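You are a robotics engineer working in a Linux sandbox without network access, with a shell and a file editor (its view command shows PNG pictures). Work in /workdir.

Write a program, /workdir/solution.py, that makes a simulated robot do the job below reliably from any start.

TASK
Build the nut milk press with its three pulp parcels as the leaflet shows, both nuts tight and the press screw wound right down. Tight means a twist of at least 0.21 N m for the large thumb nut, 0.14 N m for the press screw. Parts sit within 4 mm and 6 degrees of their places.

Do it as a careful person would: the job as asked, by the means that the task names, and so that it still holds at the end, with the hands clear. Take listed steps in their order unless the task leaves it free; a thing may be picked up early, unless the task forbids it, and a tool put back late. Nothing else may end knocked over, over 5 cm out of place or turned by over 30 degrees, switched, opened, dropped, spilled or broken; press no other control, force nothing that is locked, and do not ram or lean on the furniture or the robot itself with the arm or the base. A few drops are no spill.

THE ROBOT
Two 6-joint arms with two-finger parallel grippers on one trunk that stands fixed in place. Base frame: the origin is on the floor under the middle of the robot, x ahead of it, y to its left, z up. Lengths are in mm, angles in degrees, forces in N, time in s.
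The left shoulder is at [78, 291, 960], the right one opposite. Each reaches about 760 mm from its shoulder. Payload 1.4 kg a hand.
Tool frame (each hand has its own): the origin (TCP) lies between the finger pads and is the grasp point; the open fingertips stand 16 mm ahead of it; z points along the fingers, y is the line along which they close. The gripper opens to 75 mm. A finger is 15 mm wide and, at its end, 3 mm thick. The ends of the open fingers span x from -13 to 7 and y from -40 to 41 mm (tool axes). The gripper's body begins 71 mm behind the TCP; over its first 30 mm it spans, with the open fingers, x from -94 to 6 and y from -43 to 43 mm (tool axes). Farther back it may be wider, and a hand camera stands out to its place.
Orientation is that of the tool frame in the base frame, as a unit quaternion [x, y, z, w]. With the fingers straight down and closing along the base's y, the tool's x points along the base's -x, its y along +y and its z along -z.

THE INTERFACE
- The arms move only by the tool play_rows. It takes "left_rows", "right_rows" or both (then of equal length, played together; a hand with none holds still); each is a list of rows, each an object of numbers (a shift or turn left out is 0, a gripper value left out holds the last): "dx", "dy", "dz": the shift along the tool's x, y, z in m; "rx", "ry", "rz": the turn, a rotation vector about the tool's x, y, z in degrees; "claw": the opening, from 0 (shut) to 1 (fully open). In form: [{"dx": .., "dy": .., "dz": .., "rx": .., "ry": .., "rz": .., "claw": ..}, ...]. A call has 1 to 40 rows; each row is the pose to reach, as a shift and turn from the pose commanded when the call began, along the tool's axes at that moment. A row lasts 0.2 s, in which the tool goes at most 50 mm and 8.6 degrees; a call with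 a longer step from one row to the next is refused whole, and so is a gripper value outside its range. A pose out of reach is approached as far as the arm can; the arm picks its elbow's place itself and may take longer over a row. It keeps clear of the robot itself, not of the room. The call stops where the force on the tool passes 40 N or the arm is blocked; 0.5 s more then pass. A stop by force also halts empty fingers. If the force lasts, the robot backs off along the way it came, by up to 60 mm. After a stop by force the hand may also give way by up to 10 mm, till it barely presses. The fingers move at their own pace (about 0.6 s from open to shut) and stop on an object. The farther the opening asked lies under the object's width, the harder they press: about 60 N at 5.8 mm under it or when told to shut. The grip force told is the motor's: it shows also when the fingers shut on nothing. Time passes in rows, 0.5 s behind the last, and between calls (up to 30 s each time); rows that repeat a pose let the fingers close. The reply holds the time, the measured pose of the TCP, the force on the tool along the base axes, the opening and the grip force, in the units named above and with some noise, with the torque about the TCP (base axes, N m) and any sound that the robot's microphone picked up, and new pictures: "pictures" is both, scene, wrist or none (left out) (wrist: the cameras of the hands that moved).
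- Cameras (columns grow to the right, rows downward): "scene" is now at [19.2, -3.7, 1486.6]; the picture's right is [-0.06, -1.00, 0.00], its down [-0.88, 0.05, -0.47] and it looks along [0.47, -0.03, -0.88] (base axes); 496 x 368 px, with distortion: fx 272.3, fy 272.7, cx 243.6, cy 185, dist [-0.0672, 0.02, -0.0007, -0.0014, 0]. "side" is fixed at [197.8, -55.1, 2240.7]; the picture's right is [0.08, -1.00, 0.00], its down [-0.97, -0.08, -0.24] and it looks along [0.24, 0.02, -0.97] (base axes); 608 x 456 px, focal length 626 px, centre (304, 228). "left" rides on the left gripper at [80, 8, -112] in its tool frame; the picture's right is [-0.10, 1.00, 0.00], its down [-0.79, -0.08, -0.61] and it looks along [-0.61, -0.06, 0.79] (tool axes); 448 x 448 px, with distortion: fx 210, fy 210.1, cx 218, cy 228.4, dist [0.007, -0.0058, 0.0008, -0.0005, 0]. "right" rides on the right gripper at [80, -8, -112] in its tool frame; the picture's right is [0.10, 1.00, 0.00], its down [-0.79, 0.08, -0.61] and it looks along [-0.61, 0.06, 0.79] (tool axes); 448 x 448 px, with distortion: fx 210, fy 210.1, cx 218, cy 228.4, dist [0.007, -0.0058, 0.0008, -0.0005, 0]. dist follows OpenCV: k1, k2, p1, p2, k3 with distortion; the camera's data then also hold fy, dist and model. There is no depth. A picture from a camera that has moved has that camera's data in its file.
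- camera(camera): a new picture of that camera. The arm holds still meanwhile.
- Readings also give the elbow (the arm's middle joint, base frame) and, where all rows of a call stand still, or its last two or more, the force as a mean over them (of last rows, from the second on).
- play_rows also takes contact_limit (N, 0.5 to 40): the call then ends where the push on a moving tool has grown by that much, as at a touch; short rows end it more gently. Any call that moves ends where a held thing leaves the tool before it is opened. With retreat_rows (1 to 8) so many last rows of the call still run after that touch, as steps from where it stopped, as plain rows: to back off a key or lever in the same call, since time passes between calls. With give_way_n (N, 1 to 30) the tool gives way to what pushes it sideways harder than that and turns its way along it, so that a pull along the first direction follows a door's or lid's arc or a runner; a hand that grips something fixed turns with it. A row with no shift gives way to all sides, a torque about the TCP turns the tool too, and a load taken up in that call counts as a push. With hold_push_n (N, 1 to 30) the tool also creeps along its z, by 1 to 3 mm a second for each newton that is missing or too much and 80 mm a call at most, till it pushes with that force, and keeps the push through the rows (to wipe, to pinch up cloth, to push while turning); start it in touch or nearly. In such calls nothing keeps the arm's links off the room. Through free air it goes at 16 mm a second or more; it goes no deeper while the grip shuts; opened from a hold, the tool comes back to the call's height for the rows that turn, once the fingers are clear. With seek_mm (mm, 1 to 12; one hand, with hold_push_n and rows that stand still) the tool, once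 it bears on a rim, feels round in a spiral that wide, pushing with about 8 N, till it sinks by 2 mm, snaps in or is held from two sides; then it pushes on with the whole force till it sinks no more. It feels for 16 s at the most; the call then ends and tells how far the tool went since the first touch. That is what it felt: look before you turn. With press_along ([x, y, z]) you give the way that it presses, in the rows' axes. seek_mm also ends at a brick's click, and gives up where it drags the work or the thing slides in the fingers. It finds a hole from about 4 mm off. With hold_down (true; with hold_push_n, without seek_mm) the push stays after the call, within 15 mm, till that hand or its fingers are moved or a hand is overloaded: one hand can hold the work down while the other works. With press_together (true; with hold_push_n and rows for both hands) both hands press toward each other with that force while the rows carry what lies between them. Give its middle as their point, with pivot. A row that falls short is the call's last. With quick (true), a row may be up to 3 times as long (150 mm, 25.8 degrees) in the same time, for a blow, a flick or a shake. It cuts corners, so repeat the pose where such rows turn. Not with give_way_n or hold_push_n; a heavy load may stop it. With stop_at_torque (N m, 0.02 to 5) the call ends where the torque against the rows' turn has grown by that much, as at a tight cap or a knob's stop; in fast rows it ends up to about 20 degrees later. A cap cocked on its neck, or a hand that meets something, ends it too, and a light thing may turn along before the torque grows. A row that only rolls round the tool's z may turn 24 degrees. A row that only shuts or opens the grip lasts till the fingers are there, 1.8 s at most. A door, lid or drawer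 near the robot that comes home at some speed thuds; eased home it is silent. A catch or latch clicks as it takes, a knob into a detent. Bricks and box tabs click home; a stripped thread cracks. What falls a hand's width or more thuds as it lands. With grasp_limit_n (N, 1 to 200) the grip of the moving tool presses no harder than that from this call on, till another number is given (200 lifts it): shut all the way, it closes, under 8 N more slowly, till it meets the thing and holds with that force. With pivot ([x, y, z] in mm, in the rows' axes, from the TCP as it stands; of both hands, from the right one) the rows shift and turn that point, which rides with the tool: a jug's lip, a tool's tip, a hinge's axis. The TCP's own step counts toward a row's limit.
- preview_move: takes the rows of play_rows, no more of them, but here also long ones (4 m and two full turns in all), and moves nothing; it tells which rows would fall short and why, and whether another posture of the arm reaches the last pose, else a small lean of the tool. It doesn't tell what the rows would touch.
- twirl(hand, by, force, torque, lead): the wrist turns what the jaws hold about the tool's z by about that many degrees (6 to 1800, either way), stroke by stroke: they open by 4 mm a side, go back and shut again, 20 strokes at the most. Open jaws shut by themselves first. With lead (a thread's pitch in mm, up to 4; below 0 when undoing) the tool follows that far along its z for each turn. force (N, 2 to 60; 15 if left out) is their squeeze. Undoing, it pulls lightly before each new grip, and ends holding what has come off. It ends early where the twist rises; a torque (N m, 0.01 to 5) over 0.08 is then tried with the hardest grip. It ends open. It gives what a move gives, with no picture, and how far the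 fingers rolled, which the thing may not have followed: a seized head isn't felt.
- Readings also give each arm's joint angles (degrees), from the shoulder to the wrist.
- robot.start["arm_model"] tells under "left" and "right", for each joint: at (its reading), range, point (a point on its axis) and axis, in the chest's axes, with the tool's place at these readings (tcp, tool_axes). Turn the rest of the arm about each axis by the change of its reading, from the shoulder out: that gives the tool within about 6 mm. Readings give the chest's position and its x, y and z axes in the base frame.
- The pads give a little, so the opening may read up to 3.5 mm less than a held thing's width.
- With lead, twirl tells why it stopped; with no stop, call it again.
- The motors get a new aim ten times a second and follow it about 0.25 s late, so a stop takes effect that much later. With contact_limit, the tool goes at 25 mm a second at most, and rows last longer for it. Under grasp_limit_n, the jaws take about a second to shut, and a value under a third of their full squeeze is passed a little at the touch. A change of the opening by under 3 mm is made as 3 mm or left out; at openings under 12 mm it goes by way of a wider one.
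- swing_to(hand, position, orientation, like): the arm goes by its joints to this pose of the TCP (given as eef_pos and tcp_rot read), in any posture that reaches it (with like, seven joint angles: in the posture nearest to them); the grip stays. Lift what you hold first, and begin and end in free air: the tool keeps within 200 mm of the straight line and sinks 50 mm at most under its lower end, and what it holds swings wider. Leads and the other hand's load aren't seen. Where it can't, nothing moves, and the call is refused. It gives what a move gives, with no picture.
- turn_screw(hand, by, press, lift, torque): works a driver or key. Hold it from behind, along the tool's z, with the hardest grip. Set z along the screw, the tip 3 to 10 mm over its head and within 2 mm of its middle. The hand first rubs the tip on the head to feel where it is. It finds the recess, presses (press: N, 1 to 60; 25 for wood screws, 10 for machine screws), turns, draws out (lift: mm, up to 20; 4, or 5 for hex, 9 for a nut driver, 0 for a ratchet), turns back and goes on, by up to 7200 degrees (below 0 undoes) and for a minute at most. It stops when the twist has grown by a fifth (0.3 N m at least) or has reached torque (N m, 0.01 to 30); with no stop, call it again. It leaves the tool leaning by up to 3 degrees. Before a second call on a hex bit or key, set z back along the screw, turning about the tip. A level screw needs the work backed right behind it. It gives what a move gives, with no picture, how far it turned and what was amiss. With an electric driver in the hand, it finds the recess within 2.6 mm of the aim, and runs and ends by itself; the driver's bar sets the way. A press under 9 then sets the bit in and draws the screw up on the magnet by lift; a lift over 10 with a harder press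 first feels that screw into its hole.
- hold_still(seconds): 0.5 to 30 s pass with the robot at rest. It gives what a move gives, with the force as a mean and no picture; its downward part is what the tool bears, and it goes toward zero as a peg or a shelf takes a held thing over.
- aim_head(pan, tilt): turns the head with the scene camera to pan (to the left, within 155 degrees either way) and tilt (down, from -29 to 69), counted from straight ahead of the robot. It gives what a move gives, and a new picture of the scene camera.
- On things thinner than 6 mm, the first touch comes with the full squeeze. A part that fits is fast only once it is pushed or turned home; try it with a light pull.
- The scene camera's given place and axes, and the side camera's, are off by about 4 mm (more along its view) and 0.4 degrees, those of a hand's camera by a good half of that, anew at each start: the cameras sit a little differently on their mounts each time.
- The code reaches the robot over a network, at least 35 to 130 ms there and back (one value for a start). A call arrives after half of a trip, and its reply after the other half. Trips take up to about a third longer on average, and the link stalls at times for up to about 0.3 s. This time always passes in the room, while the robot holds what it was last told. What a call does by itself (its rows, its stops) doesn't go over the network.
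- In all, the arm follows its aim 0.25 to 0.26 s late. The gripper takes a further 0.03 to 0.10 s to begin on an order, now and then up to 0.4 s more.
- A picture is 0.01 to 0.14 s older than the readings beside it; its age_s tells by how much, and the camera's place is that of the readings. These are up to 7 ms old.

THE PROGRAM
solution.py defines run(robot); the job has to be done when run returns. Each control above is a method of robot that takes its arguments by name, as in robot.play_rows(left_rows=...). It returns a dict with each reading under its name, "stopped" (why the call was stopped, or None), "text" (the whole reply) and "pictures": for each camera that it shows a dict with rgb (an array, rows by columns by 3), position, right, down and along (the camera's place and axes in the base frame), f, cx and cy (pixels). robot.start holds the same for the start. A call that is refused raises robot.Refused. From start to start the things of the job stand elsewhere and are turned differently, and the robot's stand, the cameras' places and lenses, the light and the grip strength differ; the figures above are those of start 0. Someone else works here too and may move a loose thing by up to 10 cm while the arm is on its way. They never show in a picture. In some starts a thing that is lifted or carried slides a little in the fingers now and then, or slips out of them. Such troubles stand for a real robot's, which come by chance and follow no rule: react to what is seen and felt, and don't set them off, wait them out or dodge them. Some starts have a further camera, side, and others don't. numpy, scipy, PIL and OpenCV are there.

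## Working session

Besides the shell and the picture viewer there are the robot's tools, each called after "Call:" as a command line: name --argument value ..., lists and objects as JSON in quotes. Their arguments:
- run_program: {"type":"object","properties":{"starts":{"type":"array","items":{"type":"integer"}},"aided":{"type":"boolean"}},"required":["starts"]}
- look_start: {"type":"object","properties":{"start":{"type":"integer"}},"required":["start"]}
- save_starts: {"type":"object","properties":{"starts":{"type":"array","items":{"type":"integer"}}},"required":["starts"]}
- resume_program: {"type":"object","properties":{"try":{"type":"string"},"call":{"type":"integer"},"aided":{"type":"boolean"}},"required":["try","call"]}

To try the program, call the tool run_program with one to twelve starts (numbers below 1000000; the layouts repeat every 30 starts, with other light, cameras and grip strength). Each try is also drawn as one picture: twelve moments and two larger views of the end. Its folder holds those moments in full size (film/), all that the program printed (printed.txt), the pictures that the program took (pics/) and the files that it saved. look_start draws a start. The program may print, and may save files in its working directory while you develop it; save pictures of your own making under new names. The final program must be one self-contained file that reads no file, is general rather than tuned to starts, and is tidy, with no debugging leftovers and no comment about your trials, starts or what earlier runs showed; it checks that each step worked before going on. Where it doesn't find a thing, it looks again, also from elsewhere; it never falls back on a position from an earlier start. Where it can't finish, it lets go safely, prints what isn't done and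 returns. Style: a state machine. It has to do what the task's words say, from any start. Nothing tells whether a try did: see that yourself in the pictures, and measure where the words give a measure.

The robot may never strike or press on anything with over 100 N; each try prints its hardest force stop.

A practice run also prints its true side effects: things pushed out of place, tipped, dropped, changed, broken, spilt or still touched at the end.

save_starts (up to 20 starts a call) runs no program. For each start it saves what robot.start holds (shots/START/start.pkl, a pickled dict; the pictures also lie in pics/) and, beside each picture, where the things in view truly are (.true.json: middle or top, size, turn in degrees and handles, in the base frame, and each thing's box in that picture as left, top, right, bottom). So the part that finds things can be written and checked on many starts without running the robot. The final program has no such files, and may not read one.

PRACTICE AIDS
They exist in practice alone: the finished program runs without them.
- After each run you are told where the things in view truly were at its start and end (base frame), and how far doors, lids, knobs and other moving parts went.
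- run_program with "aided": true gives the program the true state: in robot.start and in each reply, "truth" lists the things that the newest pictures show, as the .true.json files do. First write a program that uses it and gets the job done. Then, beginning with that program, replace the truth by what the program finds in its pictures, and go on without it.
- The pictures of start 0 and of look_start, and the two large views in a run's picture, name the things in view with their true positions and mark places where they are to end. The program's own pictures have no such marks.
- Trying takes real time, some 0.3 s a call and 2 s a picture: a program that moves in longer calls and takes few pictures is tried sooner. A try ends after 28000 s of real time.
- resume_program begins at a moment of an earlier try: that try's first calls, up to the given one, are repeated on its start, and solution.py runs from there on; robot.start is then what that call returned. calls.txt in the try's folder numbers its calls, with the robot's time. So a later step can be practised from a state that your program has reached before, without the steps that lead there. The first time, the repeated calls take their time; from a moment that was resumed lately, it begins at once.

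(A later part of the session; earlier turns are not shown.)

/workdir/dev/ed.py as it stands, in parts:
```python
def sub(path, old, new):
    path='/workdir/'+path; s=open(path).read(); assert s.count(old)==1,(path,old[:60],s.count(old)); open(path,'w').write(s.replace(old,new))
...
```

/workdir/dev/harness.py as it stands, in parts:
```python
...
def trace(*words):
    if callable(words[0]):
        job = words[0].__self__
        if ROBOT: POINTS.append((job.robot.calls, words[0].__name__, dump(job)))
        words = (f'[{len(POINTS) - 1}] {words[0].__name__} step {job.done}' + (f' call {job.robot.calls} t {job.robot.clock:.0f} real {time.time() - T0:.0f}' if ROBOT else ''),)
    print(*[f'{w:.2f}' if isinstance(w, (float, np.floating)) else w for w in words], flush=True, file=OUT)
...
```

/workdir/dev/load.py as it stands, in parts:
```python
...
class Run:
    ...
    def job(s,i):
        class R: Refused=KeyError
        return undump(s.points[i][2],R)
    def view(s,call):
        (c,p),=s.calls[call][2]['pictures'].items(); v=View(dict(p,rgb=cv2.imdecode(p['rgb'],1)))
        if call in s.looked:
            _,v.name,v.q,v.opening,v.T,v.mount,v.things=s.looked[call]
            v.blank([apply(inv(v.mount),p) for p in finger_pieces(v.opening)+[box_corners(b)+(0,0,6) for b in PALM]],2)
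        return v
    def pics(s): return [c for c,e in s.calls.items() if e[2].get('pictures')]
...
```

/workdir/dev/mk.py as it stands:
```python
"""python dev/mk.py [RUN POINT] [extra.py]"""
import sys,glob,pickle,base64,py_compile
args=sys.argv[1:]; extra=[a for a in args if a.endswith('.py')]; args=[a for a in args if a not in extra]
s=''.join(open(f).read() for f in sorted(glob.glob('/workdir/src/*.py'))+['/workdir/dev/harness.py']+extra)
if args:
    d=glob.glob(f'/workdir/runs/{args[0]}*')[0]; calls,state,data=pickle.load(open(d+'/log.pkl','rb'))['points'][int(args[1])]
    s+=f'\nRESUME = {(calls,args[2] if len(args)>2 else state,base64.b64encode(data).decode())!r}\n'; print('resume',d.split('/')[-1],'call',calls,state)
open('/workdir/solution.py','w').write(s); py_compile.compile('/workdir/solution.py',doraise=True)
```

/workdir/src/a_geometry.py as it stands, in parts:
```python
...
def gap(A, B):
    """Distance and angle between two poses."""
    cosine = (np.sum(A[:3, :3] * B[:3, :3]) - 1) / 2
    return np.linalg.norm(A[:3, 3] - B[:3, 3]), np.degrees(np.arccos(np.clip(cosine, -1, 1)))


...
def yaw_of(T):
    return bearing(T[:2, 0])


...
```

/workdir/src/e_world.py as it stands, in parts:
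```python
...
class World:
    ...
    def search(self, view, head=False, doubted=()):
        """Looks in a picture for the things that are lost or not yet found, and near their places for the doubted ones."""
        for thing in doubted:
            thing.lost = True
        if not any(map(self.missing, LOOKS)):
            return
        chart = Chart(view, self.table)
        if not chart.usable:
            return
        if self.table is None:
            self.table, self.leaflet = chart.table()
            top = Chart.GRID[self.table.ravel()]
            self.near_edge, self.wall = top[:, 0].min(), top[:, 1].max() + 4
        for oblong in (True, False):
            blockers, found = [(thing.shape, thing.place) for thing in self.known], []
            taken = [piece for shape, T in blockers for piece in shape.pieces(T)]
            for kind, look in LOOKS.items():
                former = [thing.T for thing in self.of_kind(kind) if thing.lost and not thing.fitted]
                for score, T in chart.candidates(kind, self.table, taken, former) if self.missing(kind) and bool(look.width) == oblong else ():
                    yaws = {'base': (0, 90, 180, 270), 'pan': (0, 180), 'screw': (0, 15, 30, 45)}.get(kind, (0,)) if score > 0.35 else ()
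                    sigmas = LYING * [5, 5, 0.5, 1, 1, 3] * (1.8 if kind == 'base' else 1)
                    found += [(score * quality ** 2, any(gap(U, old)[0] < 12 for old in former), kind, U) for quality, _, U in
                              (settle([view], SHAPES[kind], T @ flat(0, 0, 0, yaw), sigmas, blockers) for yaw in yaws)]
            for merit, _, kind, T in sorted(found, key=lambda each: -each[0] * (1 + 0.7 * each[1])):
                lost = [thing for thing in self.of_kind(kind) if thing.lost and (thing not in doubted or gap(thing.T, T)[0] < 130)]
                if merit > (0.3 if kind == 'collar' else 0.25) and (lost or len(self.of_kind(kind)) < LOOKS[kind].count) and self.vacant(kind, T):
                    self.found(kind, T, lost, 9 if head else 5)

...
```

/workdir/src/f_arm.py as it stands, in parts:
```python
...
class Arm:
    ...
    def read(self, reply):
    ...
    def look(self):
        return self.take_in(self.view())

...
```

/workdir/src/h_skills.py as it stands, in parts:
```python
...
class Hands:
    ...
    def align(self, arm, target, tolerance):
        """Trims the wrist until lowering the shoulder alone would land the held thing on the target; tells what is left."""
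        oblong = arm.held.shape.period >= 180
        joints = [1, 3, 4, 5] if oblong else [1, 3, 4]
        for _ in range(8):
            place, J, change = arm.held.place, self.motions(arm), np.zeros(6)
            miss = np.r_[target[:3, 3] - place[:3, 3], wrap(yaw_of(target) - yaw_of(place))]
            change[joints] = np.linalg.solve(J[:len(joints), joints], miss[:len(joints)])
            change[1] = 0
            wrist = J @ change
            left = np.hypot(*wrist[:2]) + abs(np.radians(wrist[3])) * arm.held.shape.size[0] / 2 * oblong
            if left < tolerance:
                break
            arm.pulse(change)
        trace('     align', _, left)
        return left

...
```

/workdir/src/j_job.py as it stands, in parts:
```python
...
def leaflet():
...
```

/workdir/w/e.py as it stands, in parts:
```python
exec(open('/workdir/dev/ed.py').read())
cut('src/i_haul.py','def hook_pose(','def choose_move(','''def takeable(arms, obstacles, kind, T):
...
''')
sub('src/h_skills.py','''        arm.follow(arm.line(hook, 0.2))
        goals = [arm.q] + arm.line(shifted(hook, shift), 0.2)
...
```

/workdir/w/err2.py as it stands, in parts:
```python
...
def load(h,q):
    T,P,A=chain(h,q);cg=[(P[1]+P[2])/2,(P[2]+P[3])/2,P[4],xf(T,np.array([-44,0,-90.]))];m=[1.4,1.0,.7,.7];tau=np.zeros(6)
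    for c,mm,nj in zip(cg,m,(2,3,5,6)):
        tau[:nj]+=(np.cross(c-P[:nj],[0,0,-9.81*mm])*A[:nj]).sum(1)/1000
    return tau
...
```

```bash
cd /workdir; export OMP_NUM_THREADS=1 OPENBLAS_NUM_THREADS=1; grep -A9 "shift rack" runs/027_start130/trace.txt | cut -c1-140 | head -40; cat > w/t1.py <<'E'
exec(open('/workdir/dev/load.py').read())
r=Run('027_start130'); st=leaflet()[7]; last=None
for c in [c for c in r.pics() if c<566]:
    tr=[(np.int32(t['centre']).tolist(),t['yaw']) for t in r.calls[c][2]['truth'] if 'long' in t['name'] and t['centre'][2]<800]
    be=[(np.int32(t[1][:3,3]).tolist(),round(yaw_of(t[1])),t[2] and float(round(t[2],2))) for t in r.looked[c][6] if t[0]=='rack' and not t[4]] if c in r.looked else 'head'
    if tr!=last: print(c,be,tr)
    last=tr
E
python w/t1.py | cut -c1-220 | head -24;  sed -n 1,200p src/d_wfind.py
```

```text
   shift rack left 70.06 tilt 8 0 0 [521.9 433.4] 89.98 [340. 714.] 60.00
   confirm rack 0.86 False 0.00
     trim [2.1] 2.08
     trim [0.6] 0.58
   at grasp [-0.   0.5 -0.2 -0.  -0.   0.1]
   closed 55.00 53.00
     held 0.85 0.81 0.85 0.81 [-0.  -0.  -0.1 -0.1 -0.   0. ]
   lifted 0.84 [ 1.  -0.1  1.5  0.   0.1  0.1] z 33.92
     held 0.85 0.81 0.85 0.81 [ 0.  -0.1 -0.1 -0.3 -0.   0. ]
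   put [-1.6 -0.  -0.4  0.   0.3 -0.1]
--
   shift rack left 103.65 tilt 22 0 0 [431.2 431.2] 92.80 [466. 700.] 45.00
   confirm rack 0.87 False 0.00
     trim [1.9] 1.89
     trim [1.9 0.5] 0.48
   at grasp [ 0.4  0.2  0.1 -0.1 -0.1  0.1]
   closed 54.80 53.10
     held 0.85 0.81 0.85 0.81 [ 0. -0.  0. -0.  0.  0.]
   lifted 0.85 [-0.5 -0.  -1.1  0.1  0.   0. ] z 37.58
     held 0.84 0.79 0.84 0.79 [ 0.  -0.1 -0.  -0.3  0.   0.1]
   put [ 0.8 -0.8 -1.7 -0.1 -0.  -0.1]
--
   shift rack left 71.51 tilt 22 0 0 [396.9 402.6] -64.99 [480. 196.] 45.00
     held 0.77 0.73 0.77 0.73 [ 0.1  0.1 -0.2  0.3 -0.4 -0. ]
   put [ 0.3 -1.8 -0.5 -0.2 -0.1 -0.1]
[43] search step 7 call 658 t 862 real 1028
   missing []
[44] fetch step 7 call 658 t 862 real 1028
   fetch rack best 6.84 plan 9.24
   take tilt 8 0 0 [481.6 193.5] 44.86
   confirm rack 0.76 False 24.18
Trouble: the rack has been moved
5 head [([430, 425, 744], -88.0), ([521, 427, 744], -90.0)]
40 [([431, 431, 740], 93, 0.86), ([521, 433, 773], 90, 0.84)] [([430, 425, 744], -88.0), ([521, 427, 778], -90.0)]
43 [([431, 431, 740], 93, None), ([339, 714, 784], 60, 0.85)] [([430, 425, 744], -88.0), ([341, 708, 787], -120.0)]
51 [([431, 431, 740], 93, None), ([339, 713, 741], 60, 0.86)] [([430, 425, 744], -88.0), ([341, 707, 744], -120.0)]
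62 [([433, 431, 777], 93, 0.85), ([340, 712, 739], 60, 0.77)] [([433, 426, 781], -88.0), ([341, 707, 744], -120.0)]
65 [([467, 700, 785], 45, 0.84), ([339, 712, 739], 60, 0.86)] [([468, 694, 789], -135.0), ([341, 707, 744], -120.0)]
73 [([467, 700, 740], 45, 0.86), ([339, 712, 739], 60, 0.86)] [([468, 693, 744], -135.0), ([341, 707, 744], -120.0)]
96 [([467, 701, 740], 45, 0.84), ([339, 712, 739], 60, None)] [([486, 718, 744], -135.0), ([341, 707, 744], -120.0)]
447 [([465, 704, 740], 45, 0.62), ([337, 713, 773], 60, 0.85)] [([486, 718, 744], -135.0), ([340, 708, 777], -120.0)]
450 [([465, 704, 740], 45, None), ([394, 403, 968], -65, 0.86)] [([486, 718, 744], -135.0)]
555 [([464, 703, 768], 45, 0.73)] [([485, 717, 772], -135.0)]
558 [([396, 405, 969], -65, 0.75)] []


# ------------------------------------------------------------------ finding parts by colour and outline

class Look:
    """How many there are of a part, its outline at some height, and its tint against the table's."""

    def __init__(self, count, length, width, height, tint, spread):
        self.count, self.length, self.width, self.height = count, length, width, height
        self.tint, self.spread = np.float32(tint), np.float32(spread)


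BEECH = (0.38, 0.67, 0.06), (0.4, 0.2, 0.07)
WALNUT = (-0.25, 0.55, -0.01), (0.35, 0.2, 0.06)
BRASS = (-0.1, 1.2, 0.3), (0.7, 0.5, 0.12)
STEEL = (0.55, 0.1, 0.01), (0.5, 0.12, 0.06)
LOOKS = {                               # large ones first; a width of 0 stands for a round part
    'base': Look(1, 240, 195, 20, (0, 0.81, 0.06), (0.6, 0.2, 0.08)),
    'rack': Look(2, 226, 56, 6, *BEECH),
    'board': Look(1, 226, 56, 8, *WALNUT),
    'bar': Look(1, 232, 34, 10, (0.04, 0.08, 0.28), (0.4, 0.15, 0.1)),
    'short rack': Look(1, 128, 56, 7, *BEECH),
    'parcel': Look(3, 100, 52, 12, (0.8, 0.16, 0.02), (0.22, 0.12, 0.06)),
    'pan': Look(1, 140, 96, 8, (0.43, 0.17, 0.04), (0.25, 0.1, 0.05)),
    'sieve': Look(1, 57, 0, 15, *BRASS),
    'cup': Look(1, 55, 0, 18, *STEEL),
    'block': Look(1, 36, 0, 10, (0.15, 0.8, -0.26), (0.45, 0.35, 0.1)),
    'screw': Look(1, 46, 0, 47, *WALNUT),
    'holder': Look(1, 38, 0, 18, (0.3, 0.72, 0.06), (0.5, 0.2, 0.07)),
    'nut': Look(2, 30, 0, 10, *BRASS),
    'collar': Look(2, 22, 0, 5, *STEEL),
}


class Chart:
    """A view redrawn from above, as lightness, warmth and greenness against those of the table."""
    CELL, CORNER, CELLS = 2.5, np.array([170.0, -600.0]), (330, 640)
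    GRID = CORNER + CELL * np.stack(np.meshgrid(*map(np.arange, CELLS), indexing='ij'), 2).reshape(-1, 2)
    AXES = np.float32([[1 / 3, 1, -0.5], [1 / 3, 0, 1], [1 / 3, -1, -0.5]])

    def __init__(self, view, table=None):
        self.view, self.tints = view, np.log(view.smooth + 6) @ self.AXES
        tints, seen = self.layer(0)
        middle = (np.abs(self.GRID - (500, 200)) < (230, 500)).all(1).reshape(self.CELLS)
        grey = seen & (middle if table is None else table) & (np.abs(tints[..., 1:] - (0.07, 0.02)) < (0.25, 0.08)).all(2)
        self.usable = grey.sum() > 300
        if self.usable:
            self.tints -= np.percentile(tints[grey], 40, axis=0).astype(np.float32)
            for _ in range(3):
                weight = np.exp(-0.5 * np.square(self.tints / np.float32([0.16, 0.09, 0.05])).sum(2)) * view.free
                sums = cv2.resize(np.dstack([self.tints * weight[..., None], weight]), None, fx=0.125, fy=0.125, interpolation=cv2.INTER_AREA)
                sums = cv2.resize(cv2.GaussianBlur(sums, (0, 0), 2.5), weight.shape[::-1])
                self.tints -= sums[..., :3] / (sums[..., 3:] + 0.03)

    def layer(self, height):
        uv = self.view.pixels(np.c_[self.GRID, np.full(len(self.GRID), TABLE + height)]).reshape(*self.CELLS, 2).astype(np.float32)
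        return cv2.remap(self.tints, uv, None, cv2.INTER_LINEAR), self.view.shows(uv)

    @classmethod
    def cell(cls, xy):
        return tuple(np.clip(np.round((xy - cls.CORNER) / cls.CELL), 0, np.subtract(cls.CELLS, 1)).astype(int).T)

    @staticmethod
    def bare(tints):
        lightness = np.where(tints[..., 0] > 0, 0.13, 0.3)
        return np.exp(-0.5 * ((tints[..., 0] / lightness) ** 2 + (tints[..., 1] / 0.12) ** 2 + (tints[..., 2] / 0.06) ** 2))

    def table(self):
        """The free cells of the table's top, and the outline of those that the leaflet covers."""
        tints, seen = self.layer(0)
        bare = (self.bare(tints) > 0.6) & seen
        i, j = self.cell(np.array([550.0, 200.0]))

        def span(share, middle, bridged=1):
            share = cv2.morphologyEx(cv2.dilate(share, np.ones((5, 1))), cv2.MORPH_CLOSE, np.ones((bridged, 1)))
            off = np.nonzero(np.r_[0, share.ravel()[1:-1], 0] < 0.07)[0]
            return off[off < middle - 40].max() + 3, off[off > middle + 100].min() - 2

        rows = slice(*span(bare[:, j - 200:j + 220].mean(1), i))
        right, left = span(bare[rows].mean(0), j, 25)[0], span(bare[rows].mean(0), j)[1]
        top = np.zeros(self.CELLS, np.uint8)
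        top[rows, right:min(left, right + int(TABLE_LENGTH / self.CELL))] = 1
        white = cv2.morphologyEx(top * (self.likeness(LOOKS['parcel'], tints) > 0.4), cv2.MORPH_OPEN, np.ones((2, 2)))
        outline = max(cv2.findContours(white, cv2.RETR_EXTERNAL, cv2.CHAIN_APPROX_SIMPLE)[0], key=cv2.contourArea)
        leaflet = [cv2.convexHull(outline)] if cv2.contourArea(outline) * self.CELL ** 2 > 8000 else []
        cv2.fillPoly(top, leaflet, 0)
        return top > 0, [self.CORNER + self.CELL * hull[:, 0, ::-1] for hull in leaflet]

    @staticmethod
    def likeness(look, tints):
        return np.exp(-0.5 * np.square((tints - look.tint) / look.spread).sum(-1))

    def stencil(self, look, yaw):
        """Weights that average over a part's outline, and against that over a band round it."""
        n = int((np.hypot(look.length, look.width) / 2 + 16) / self.CELL)
        x, y = np.moveaxis(np.abs(np.stack(np.mgrid[-n:n + 1, -n:n + 1], 2) * self.CELL @ rot('z', yaw)[:2, :2]), 2, 0)
        out = np.maximum(x - look.length / 2, y - look.width / 2) if look.width else np.hypot(x, y) - look.length / 2
        inside, band = np.clip(0.5 - out / 3, 0, 1), (out > 4) & (out < 13)
        return np.float32(inside / inside.sum() - band / band.sum()) / 2

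    def shadow(self, pieces, height):
        """The cells of the layer at this height in which these convex pieces show."""
        mask, eye = np.zeros(self.CELLS, np.uint8), self.view.T[:3, 3]
        for corners in pieces:
            xy = eye[:2] + (corners - eye)[:, :2] * ((eye[2] - TABLE - height) / np.maximum(eye[2] - corners[:, 2:], 20))
            cv2.fillConvexPoly(mask, cv2.convexHull(np.int32((xy - self.CORNER) / self.CELL + 0.5)[:, ::-1].copy()), 1)
        return mask > 0

    def peaks(self, look, vote, allowed):
        """The scores (1 at best) of all cells as the part's middle, and the poses on the table that score highest."""
        yaws = np.arange(0, 180, 180 if not look.width else 5 if look.length > 200 else 10)
        scores = np.array([cv2.filter2D(np.float32(vote), -1, self.stencil(look, yaw), borderType=cv2.BORDER_CONSTANT) for yaw in yaws])
        score = scores.max(0) * allowed
        peaks = (score > 0.3) & (score == cv2.dilate(score, np.ones((2 * int((look.width or look.length) / 2 / self.CELL) + 1,) * 2)))
        return score, [flat(*(self.CORNER + self.CELL * np.array([i, j])), TABLE, yaws[scores[:, i, j].argmax()])
                       for i, j in sorted(np.argwhere(peaks), key=lambda peak: -score[tuple(peak)])[:look.count + 4]]

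    def candidates(self, kind, allowed, taken, former):
        """Scores and poses at which the part may lie on the table; the former poses are among them."""
        look = LOOKS[kind]
        tints, seen = self.layer(look.height)
        like, bare = self.likeness(look, tints), self.bare(tints)
        vote = np.where(self.shadow(taken, look.height), -0.4, (like - bare) / (like + bare + 0.06) * seen)
        score, poses = self.peaks(look, vote, allowed)
        return [(score[self.cell(T[:2, 3])] * self.tint_fit(kind, T) ** 0.5, T) for T in former + poses]

    def strangers(self, kind, lift, allowed, world):
        """Scores and poses, so far above the table, at which something of the part's size shows that the known things don't explain."""
        look = LOOKS[kind]
        tints, seen = self.layer(look.height + lift)
        like, usual = np.maximum(self.likeness(look, tints), 0.2), self.bare(tints)
        shadows = {other: self.shadow(other.shape.pieces(other.place), look.height + lift) for other in world.known}
        usual[np.any(list(shadows.values()), axis=0)] *= 0.2
        for other, shadow in shadows.items():
            usual[shadow] += 2.5 * np.sqrt(self.likeness(LOOKS[other.kind], tints[shadow]))
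        seen &= world.table & ~self.shadow(world.leaflet_pieces(), look.height + lift)
        score, poses = self.peaks(look, (like - usual) / (like + usual) * seen, allowed)
        return [(score[self.cell(T[:2, 3])], raised(T, lift)) for T in poses]

    def tint_fit(self, kind, T):
        """How well the colour at T suits the part (0 to 1)."""
        look = LOOKS[kind]
        x, y = np.mgrid[-1:1:9j, -1:1:9j].reshape(2, -1) * 0.42
        inside = np.hypot(x, y) < 0.45
        uv = self.view.pixels(apply(T, np.c_[x * look.length, y * (look.width or look.length), 0 * x + look.height][inside]))
        tints = cv2.remap(self.tints, uv[None].astype(np.float32), None, cv2.INTER_LINEAR)[0][self.view.shows(uv)]
        return np.percentile(self.likeness(look, tints) * (1 - self.bare(tints)), 70) if len(tints) else 0.0


def settle(views, shape, T, sigmas, blockers):
    """Lays a part's edges on those in the pictures; gives how well and how closely they match, and the pose."""
    prior = np.diag(np.square(np.multiply(sigmas, [1, 1, 1, 1, 1, 1 if shape.period else 1e-3])))
    for spread in (None, 1.6, 1.2, 0.9, 0.8):
        seen = [edges for edges in (Edges(view, shape, T, [(shape, T)] + blockers) for view in views) if len(edges) >= 8]
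        if not seen:
            return 0, 0, T
        uv, _, moves = zip(*(edges.linearise(inv(edges.view.T) @ T) for edges in seen))
        if spread is None:
            T = T @ twist(best_shift(seen[0].view, uv[0], seen[0].normals, moves[0], prior))
        else:
            (offsets, trust), moves = np.hstack([edges.match(each, spread) for edges, each in zip(seen, uv)]), np.vstack(moves)
            T = T @ twist(np.linalg.solve(np.linalg.inv(prior) + moves.T @ (moves * trust[:, None]), moves.T @ (trust * offsets)))
    return trust.mean(), np.mean(trust * np.exp(-offsets ** 2)), T
```

```bash
cd /workdir; export OMP_NUM_THREADS=1 OPENBLAS_NUM_THREADS=1; cat > w/e1.py <<'E'
exec(open('/workdir/dev/ed.py').read())
sub('src/e_world.py',"""                    found += [(score * quality ** 2, any(gap(U, old)[0] < 12 for old in former), kind, U) for quality, _, U in
""","""                    near = max(12, look.length / 4)
                    found += [(score * quality ** 2, any(gap(U, old)[0] < near for old in former), kind, U) for quality, _, U in
""")
sub('src/h_skills.py',"        trace('     align', _, left)\n","        trace('     align', left)\n")
E
python w/e1.py; cat > w/t1.py <<'E'
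exec(open('/workdir/dev/load.py').read())
r=Run('027_start130'); J=r.job(40); w=J.world
v=r.view(543); t=[t for t in w.things if t.kind=='rack' and not t.fitted][0]
print(t.T[:3,3]); w.search(v,doubted=[t]); print(t.T[:3,3],t.lost)
E
python w/t1.py; grep -B4 -A6 "screw has been moved" runs/027_start126/trace.txt | grep -v "~" | cut -c1-150; grep -h "confirm" runs/02[37]_start*/trace.txt | awk '$(NF-1)=="True" || $NF>5' | sort | head -70
```

```text
[465.58 704.95 740.03]
[484.68 724.14 740.  ] False
   confirm screw 0.46 True 0.00
Trouble: the screw has been moved
[186] recover step 16 call 1936 t 3064 real 3398
[187] salvage step 16 call 1938 t 3067 real 3400
--
   fetch screw best 2.94 plan 4.24
   take tilt 0 0 0 [394.8 146.1] -61.36
   confirm screw 0.31 True 0.00
Trouble: the screw has been moved
[191] recover step 16 call 1948 t 3095 real 3423
[192] salvage step 16 call 1950 t 3097 real 3424
   confirm bar 0.30 False 59.39
   confirm block 0.84 True 0.00
   confirm board 0.69 True 0.00
   confirm board 0.72 True 0.00
   confirm board 0.74 True 0.00
   confirm board 0.74 True 0.00
   confirm board 0.76 True 0.00
   confirm board 0.76 True 0.00
   confirm board 0.77 True 0.00
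   confirm board 0.77 True 0.00
   confirm board 0.77 True 0.00
   confirm board 0.78 True 0.00
   confirm board 0.78 True 0.00
   confirm board 0.79 True 0.00
   confirm board 0.80 True 0.00
   confirm board 0.81 True 0.00
   confirm board 0.82 True 0.00
   confirm board 0.83 True 0.00
   confirm board 0.83 True 0.00
   confirm board 0.83 True 0.00
   confirm board 0.84 True 0.00
   confirm board 0.84 True 0.00
   confirm board 0.85 True 0.00
   confirm collar 0.25 False 93.68
   confirm collar 0.83 True 0.00
   confirm collar 0.85 True 0.00
   confirm collar 0.85 True 0.00
   confirm collar 0.85 True 0.00
   confirm collar 0.85 True 0.00
   confirm collar 0.85 True 0.00
   confirm collar 0.85 True 0.00
   confirm collar 0.86 True 0.00
   confirm collar 0.86 True 0.00
   confirm collar 0.86 True 0.00
   confirm cup 0.66 True 0.00
   confirm cup 0.70 True 0.00
   confirm cup 0.70 True 0.00
   confirm cup 0.71 True 0.00
   confirm cup 0.71 True 0.00
   confirm cup 0.71 True 0.00
   confirm cup 0.72 True 0.00
   confirm cup 0.72 True 0.00
   confirm cup 0.74 True 0.00
   confirm cup 0.74 True 0.00
   confirm cup 0.74 True 0.00
   confirm cup 0.74 True 0.00
   confirm cup 0.75 True 0.00
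   confirm cup 0.75 True 0.00
   confirm cup 0.76 True 0.00
   confirm cup 0.79 True 0.00
   confirm cup 0.80 True 0.00
   confirm cup 0.81 True 0.00
   confirm pan 0.48 True 0.00
   confirm pan 0.70 True 0.00
   confirm pan 0.73 True 0.00
   confirm pan 0.75 True 0.00
   confirm pan 0.75 True 0.00
   confirm pan 0.75 True 0.00
   confirm pan 0.76 True 0.00
   confirm pan 0.76 True 0.00
   confirm pan 0.77 True 0.00
   confirm pan 0.77 True 0.00
   confirm pan 0.78 True 0.00
   confirm pan 0.78 True 0.00
   confirm pan 0.78 True 0.00
   confirm pan 0.78 True 0.00
   confirm pan 0.79 True 0.00
   confirm pan 0.79 True 0.00
   confirm pan 0.79 True 0.00
   confirm pan 0.79 True 0.00
```

```bash
cd /workdir && export OMP_NUM_THREADS=1 OPENBLAS_NUM_THREADS=1 && python dev/mk.py && python dev/lint.py | grep -v "undefined trace"; wc -l src/*.py; cat dev/sims.sh
```

```text
unknown step tolist 1057
unused: ['Job', 'wake']
   107 src/a_geometry.py
    69 src/b_kinematics.py
   221 src/c_shapes.py
   150 src/d_view.py
   163 src/d_wfind.py
   227 src/e_world.py
   278 src/f_arm.py
   240 src/g_plan.py
   400 src/h_skills.py
   252 src/i_haul.py
    85 src/i_litter.py
   449 src/j_job.py
  2641 total
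cd /workdir; export OMP_NUM_THREADS=1 OPENBLAS_NUM_THREADS=1
(python dev/sim.py $1 > w/sim1.txt 2>&1 & python dev/sim.py $2 > w/sim2.txt 2>&1; wait); grep -h -E "RESULT|TROUBLE|Error" w/sim[12].txt
```

```bash
cd /workdir && cat src/f_arm.py
```

```text
# ------------------------------------------------------------------ moving an arm

class Trouble(Exception):
    """A step didn't work; it may be tried again."""


class Arm:
    """Drives one arm by its joints, making up for their friction and for the errors of their readings."""
    # Errors: the arm's foot, the joints' zeros, their give under load, the tool, and what is left at the present pose.
    PRIOR = np.array([9, 9, 3, 0.5, 0.6, 0.7, 1, 1, 1, 2.8, 2.8, 2.8, 0.01, 0.1, 0.12, 0.3, 0.3, 0.3,
                      1.2, 1.2, 2, 0.4, 0.4, 0.4, 0.8, 0.8, 0.8, 0.25, 0.25, 0.25])
    PULSE_GAIN = np.array([1.0, 1.2, 1.3, 0.7, 0.7, 0.6])
    # Points of the hand, and how far each keeps from the robot's stand and from the column of the arm's first joint.
    HAND = np.array([(80, 0, -112, 44, 90), (0, 45, 0, 38, 90), (0, -45, 0, 38, 90), (-20, 45, -50, 52, 105),
                     (-20, -45, -50, 52, 105), (-44, 0, -166, 75, 125), (-44, 0, -240, 75, 125)], float)
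    STAND = np.array([90.0, 122, -125])

    def __init__(self, robot, world, name):
        self.robot, self.world, self.name = robot, world, name
        self.side = 1 if name == 'left' else -1
        self.root = np.array([60.0, 300.0 * self.side, 960.0])
        self.mount, self.calibrated = camera_mount(self.side), False
        self.errors, self.slots = np.zeros(len(self.PRIOR)), world.allot(self.PRIOR)
        self.errors[15:17] = 0.67
        self.both = [self]
        self.friction, self.sag = FRICTION.copy(), SAG.copy()
        self.threshold = np.tile(1.5 * FRICTION, (2, 1))
        self.held, self.grasp, self.q = None, None, np.zeros(6)
        self.adrift = False            # it was stopped, so the motors' aim is only roughly known
        self.shunned = []              # tool poses at which something went wrong
        self.read(robot.start)
        self.aim, self.last_seen_from = self.q.copy(), self.q.copy()

    def station(self, reach, heading, height, tilt=0.0, roll=0.0):
        """A tool pose given from the arm's foot; heading and roll count outward."""
        heading *= self.side
        return tool(np.r_[self.root[:2] + reach * rot('z', heading)[:2, 0], height], heading, tilt, roll * self.side)

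    def read(self, reply):
        r = reply[self.name + '_joint angles']
        q = np.array([-self.side * r[0], r[1], r[3], r[4], self.side * (r[5] - 90), -self.side * r[6]])
        J = np.radians(jacobian(self.root, q)[:3] * 1000)
        miss = reply[self.name + '_eef_pos'] - forward(self.root, q)[:3, 3]
        q += J.T @ np.linalg.solve(J @ J.T + 4 * np.eye(3), miss)
        self.q = np.clip(self.q, q - PLAY, q + PLAY)
        self.opening, self.squeeze = reply[self.name + '_opening'], reply[self.name + '_gripper_force']
        self.reply = reply

    # -- the true pose

    def true_pose(self, q, errors=None):
        e = self.errors if errors is None else errors
        T, points, axes = chain(self.root, q)
        centres = np.array([(points[1] + points[2]) / 2, (points[2] + points[3]) / 2, points[4], apply(T, np.array([-44, 0, -90.0]))])
        weights = np.array([0.0137, 0.0098, 0.0069, 0.0069]) * (np.arange(6)[:, None] < (2, 3, 5, 6))
        levers = weights @ centres - weights.sum(1)[:, None] * points
        load = levers[:, 0] * axes[:, 1] - levers[:, 1] * axes[:, 0]
        bent = forward(np.zeros(3), q + e[6:12] + e[12:18] * load)
        return shifted(twist(e[:6]) @ bent @ twist(e[18:24] + e[24:]), self.root)

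    def camera_derivatives(self, q):
        back = inv(self.true_pose(q) @ self.mount)
        return np.array([untwist(back @ self.true_pose(q, self.errors + 0.01 * unit) @ self.mount) * 100
                         for unit in np.eye(len(self.errors))]).T

    def age_errors(self, q):
        """What the error model left over at the last picture holds the less, the farther the arm has gone since."""
        keep = 0.9 * np.exp(-np.linalg.norm(q - self.last_seen_from) / 40)
        self.last_seen_from = q
        local, cov = slice(self.slots.stop - 6, self.slots.stop), self.world.cov
        self.errors[-6:] *= keep
        cov[local] *= keep
        cov[:, local] *= keep
        cov[local, local] += np.diag(self.PRIOR[-6:] ** 2 * (1 - keep ** 2))

    def doubt(self):
        """Allows for a tool that is farther off than the error model can explain."""
        local = slice(self.slots.stop - 6, self.slots.stop)
        self.world.cov[local, local] += np.diag(self.PRIOR[-6:] ** 2 * 12)

    @property
    def pose(self):
        return self.true_pose(self.q)

    def solve(self, T, margin=0.0, rounds=2):
        """The readings at which the tool truly is at T; None if it can't get there."""
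        q = inverse(self.root, T)
        for share in (0.02, 0.05):
            if q is None:
                q = inverse(self.root, shifted(T, share * (self.root - T[:3, 3])))
        if not within_limits(q, -18):
            return None
        for _ in range(rounds):
            q = inverse(self.root, T @ inv(self.true_pose(q)) @ forward(self.root, q))
            if q is None:
                return None
        return q if within_limits(q, margin) and self.spares_body(T) else None

    def spares_body(self, T):
        points = (apply(T, self.HAND[:, :3]) - self.root) * (1, self.side, 1)
        stand, column = np.maximum(points - self.STAND, 0), np.c_[points[:, :2], np.maximum(points[:, 2] - 40, 0)]
        return (np.linalg.norm([stand, column], axis=2).T > self.HAND[:, 3:]).all()

    def reachable(self, T):
        """The pose T; if that lies just beyond the arm's reach, it is leant outward and drawn in a little."""
        outward, across = rot('z', bearing(T[:3, 3] - self.root))[:, :2].T
        poses = (pose(twist(np.r_[0, 0, 0, -across * min(slack, 4)])[:3, :3] @ T[:3, :3], T[:3, 3] - outward * max(slack - 4, 0))
                 for slack in (0, 1, 2, 3, 4, 8, 12, 16, 20))
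        return next((U for U in poses if self.solve(U) is not None), T)

    # -- rows

    def rows(self, aims, claw=None):
        back = inv(forward(self.root, self.aim))
        rows = []
        for aim in aims:
            step = untwist(back @ forward(self.root, aim)) * (0.001, 0.001, 0.001, 1, 1, 1)
            rows.append(dict(zip(('dx', 'dy', 'dz', 'rx', 'ry', 'rz'), step.tolist())))
            if claw is not None:
                rows[-1]['claw'] = float(np.clip(claw / 75, 0, 1))
        return rows

    def send(self, aims, claw=None, **options):
        """Gives the motors these aims, one for each row."""
        steps, last = [], self.aim
        for aim in np.clip(aims, JOINT_LOW - (1.5, 1.5, 8, 1.5, 1.5, 1.5), JOINT_HIGH + 1.1):
            distance, angle = gap(forward(self.root, last), forward(self.root, aim))
            n = int(max(distance / 46, angle / 8)) + 1
            steps += [last + (aim - last) * (i + 1) / n for i in range(n)]
            last = aim
        for i in range(0, len(steps), 40):
            part = steps[i:i + 40]
            self.heed(self.robot.play_rows(**{self.name + '_rows': self.rows(part, claw)}, **options), part[-1])

    def jump(self, q):
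        """Goes to q in free air by an absolute command, after which the motors' aim is known."""
        T = forward(self.root, q)
        self.heed(self.robot.swing_to(hand=self.name, position=T[:3, 3].tolist(), orientation=quaternion(T[:3, :3]).tolist(),
                                      like=list(self.reply[self.name + '_joint angles'])), q.copy())
        self.adrift = False

    def heed(self, reply, aim):
        """Takes in the reply to a move. A stop puts the aims of both arms where they stand."""
        self.read(reply)
        self.aim = aim
        if reply['stopped'] or any('out of reach' in key for key in reply):
            for arm in self.both:
                arm.read(reply)
                arm.aim, arm.adrift = arm.q.copy(), True
            if not reply['stopped']:
                self.jump(self.q)
            raise Trouble(f'the {self.name} arm was stopped: {reply["stopped"] or "out of reach"}')

    def push(self, force, q=None):
        """How much further the aims must lie for the tool to exert this force (N, room axes)."""
        return jacobian(self.root, self.q if q is None else q)[:3].T @ force / STIFFNESS

    def balance(self, q):
        """The aims that hold the arm and its load at q without leaning on the friction."""
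        return q + self.sag + (self.push((0, 0, PARTS[self.held.kind].weight), q) if self.held else 0)

    def lead(self, goals):
        """Aims that make the joints pass through the goals in spite of their friction, and each joint's last way."""
        at, aim, way, aims = self.q, self.aim, np.zeros(6), []
        for goal in goals:
            moves = np.abs(goal - at) > STILL + PLAY
            way = np.where(moves, np.sign(goal - at), way)
            aim = np.where(moves, self.balance(goal) + way * self.friction, aim)
            at = np.where(moves, goal, at)
            aims.append(aim)
        return aims, way

    def follow(self, goals, claw=None, free=False, **options):
        """Passes through the goals. Where it ends in free air, what it misses by refines friction and sag."""
        aims, way = self.lead(goals)
        travelled = np.abs(goals[-1] - goals[max(0, len(goals) - 6)]) > 1
        self.send(aims + aims[-1:], claw, **options)
        if free:
            miss = np.clip(goals[-1] - self.q, -0.8, 0.8) * travelled
            self.sag += 0.12 * miss
            self.friction = np.clip(self.friction + 0.12 * miss * way, 0.5 * FRICTION, 1.7 * FRICTION)

    def relax(self, claw=None, rows=1, **options):
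        """Puts every aim in the middle of its joint's friction, so that nothing creeps or presses."""
        self.send([self.balance(self.q)] * rows, claw, **options)

    def grip(self, opening, **options):
        """Moves the fingers alone and waits for them."""
        self.send([self.aim], opening, **options)
        for _ in range(4):
            before = self.opening
            self.send([self.aim])
            if abs(self.opening - before) < 0.5:
                break

    def pulse(self, change):
        """Moves joints by less than they slip when pulled steadily."""
        before, middle, way = self.q, self.balance(self.q), (change > 0).astype(int)
        moves = np.abs(change) > STILL
        size = moves * np.sign(change) * (self.threshold[way, range(6)] + np.abs(change) / self.PULSE_GAIN)
        self.send([middle + size, middle + moves * change])
        missing = np.clip((change - (self.q - before)) * np.sign(change), -0.5, 0.3) / self.PULSE_GAIN
        self.threshold[way, range(6)] += 0.6 * moves * missing
        self.threshold = np.clip(self.threshold, FRICTION, 2.5 * FRICTION)

    def trim(self, T, tolerance):
        """Works the tool into the pose T by pulses, sparing the three large joints, which tend to overshoot."""
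        goal, J = self.solve(T), jacobian(self.root, self.q) * np.repeat([np.radians(1000), 1.2], 3)[:, None]
        misses = []
        for _ in range(4):
            misses.append(gap(self.pose, T)[0])
            if goal is None or gap(self.pose, T)[0] < tolerance:
                break
            miss, choices = J @ (goal - self.q), []
            for swing, lift, bend in np.ndindex(2, 2, 2):
                change = np.linalg.lstsq(J * (swing, lift, bend, 1, 1, 1), miss, rcond=None)[0]
                choices.append((np.linalg.norm(J @ change - miss) + 0.5 * swing + 0.7 * (lift + bend + lift * bend), change))
            self.pulse(min(choices, key=lambda choice: choice[0])[1])
        trace('     trim', np.array(misses), gap(self.pose, T)[0])

    def pace(self, corners, speed=1.0):
        """Rows along straight stretches of joint space, easing out at the end."""
        dense = [corners[0]]
        for a, b in zip(corners, corners[1:]):
            n = int(np.abs(b - a).max() / 4) + 1
            dense += [a + (b - a) * (i + 1) / n for i in range(n)]
        poses = [forward(self.root, q) for q in dense]
        times = np.cumsum([0] + [max(np.max(np.divide(gap(A, B), (40, 7))), 1e-6) / speed for A, B in zip(poses, poses[1:])])
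        n = int(times[-1]) + 2
        share = np.r_[0.4, np.ones(n - 2), 0.5, 0.15]
        moments = np.cumsum(share) / share.sum() * times[-1]
        return list(np.array([np.interp(moments, times, column) for column in np.array(dense).T]).T)

    def line(self, T, speed=0.4):
        """Rows along the straight line from the tool's pose to T."""
        start = self.pose
        n = int(np.max(np.divide(gap(start, T), (10, 3)))) + 1
        corners = [self.solve(between(start, T, (i + 1) / n)) for i in range(n)]
        if any(q is None for q in corners):
            raise Trouble(f'the {self.name} arm does not reach along a line')
        return self.pace([self.q] + corners, speed)

    # -- looking

    def view(self):
        """A new picture of the hand's camera."""
        view = View(self.robot.camera(camera=self.name)['pictures'][self.name])
        view.q, view.opening = self.q, self.opening
        return view

    def take_in(self, view):
        pieces = [piece - (0, 0, 1) for piece in finger_pieces(view.opening)] + [box_corners(box) + (0, 0, 4) for box in PALM]
        view.blank([apply(inv(self.mount), piece) for piece in pieces], 2)
        self.world.observe(view, self, view.q)
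        return view

    def look(self):
        return self.take_in(self.view())

    def find_mount(self, views):
        """Finds the camera's place on the hand from the open fingers, which are the same in all these views."""
        view = views[0]
        shared = view.smooth
        view.smooth = np.median([each.smooth for each in views], axis=0).astype(np.float32)
        prior, shift = np.diag([2.0, 2.0, 4, 0.15, 0.15, 0.15]) ** 2, np.zeros(6)
        for spread in (None, 2, 1.5, 1.2, 1, 0.8, 0.8):
            view.T = camera_mount(self.side) @ twist(shift)
            edges = Edges(view, finger_outline(view.opening), np.eye(4), masked=False)
            uv, moves, _ = edges.linearise(inv(view.T))
            if spread is None:
                shift = best_shift(view, uv, edges.normals, moves, prior)
            else:
                offsets, trust = edges.match(uv, spread)
                shift = np.linalg.solve(np.linalg.inv(prior) + moves.T @ (moves * trust[:, None]),
                                        moves.T @ (trust * (offsets + moves @ shift)))
        self.mount, self.calibrated, view.smooth = camera_mount(self.side) @ twist(shift), True, shared
```

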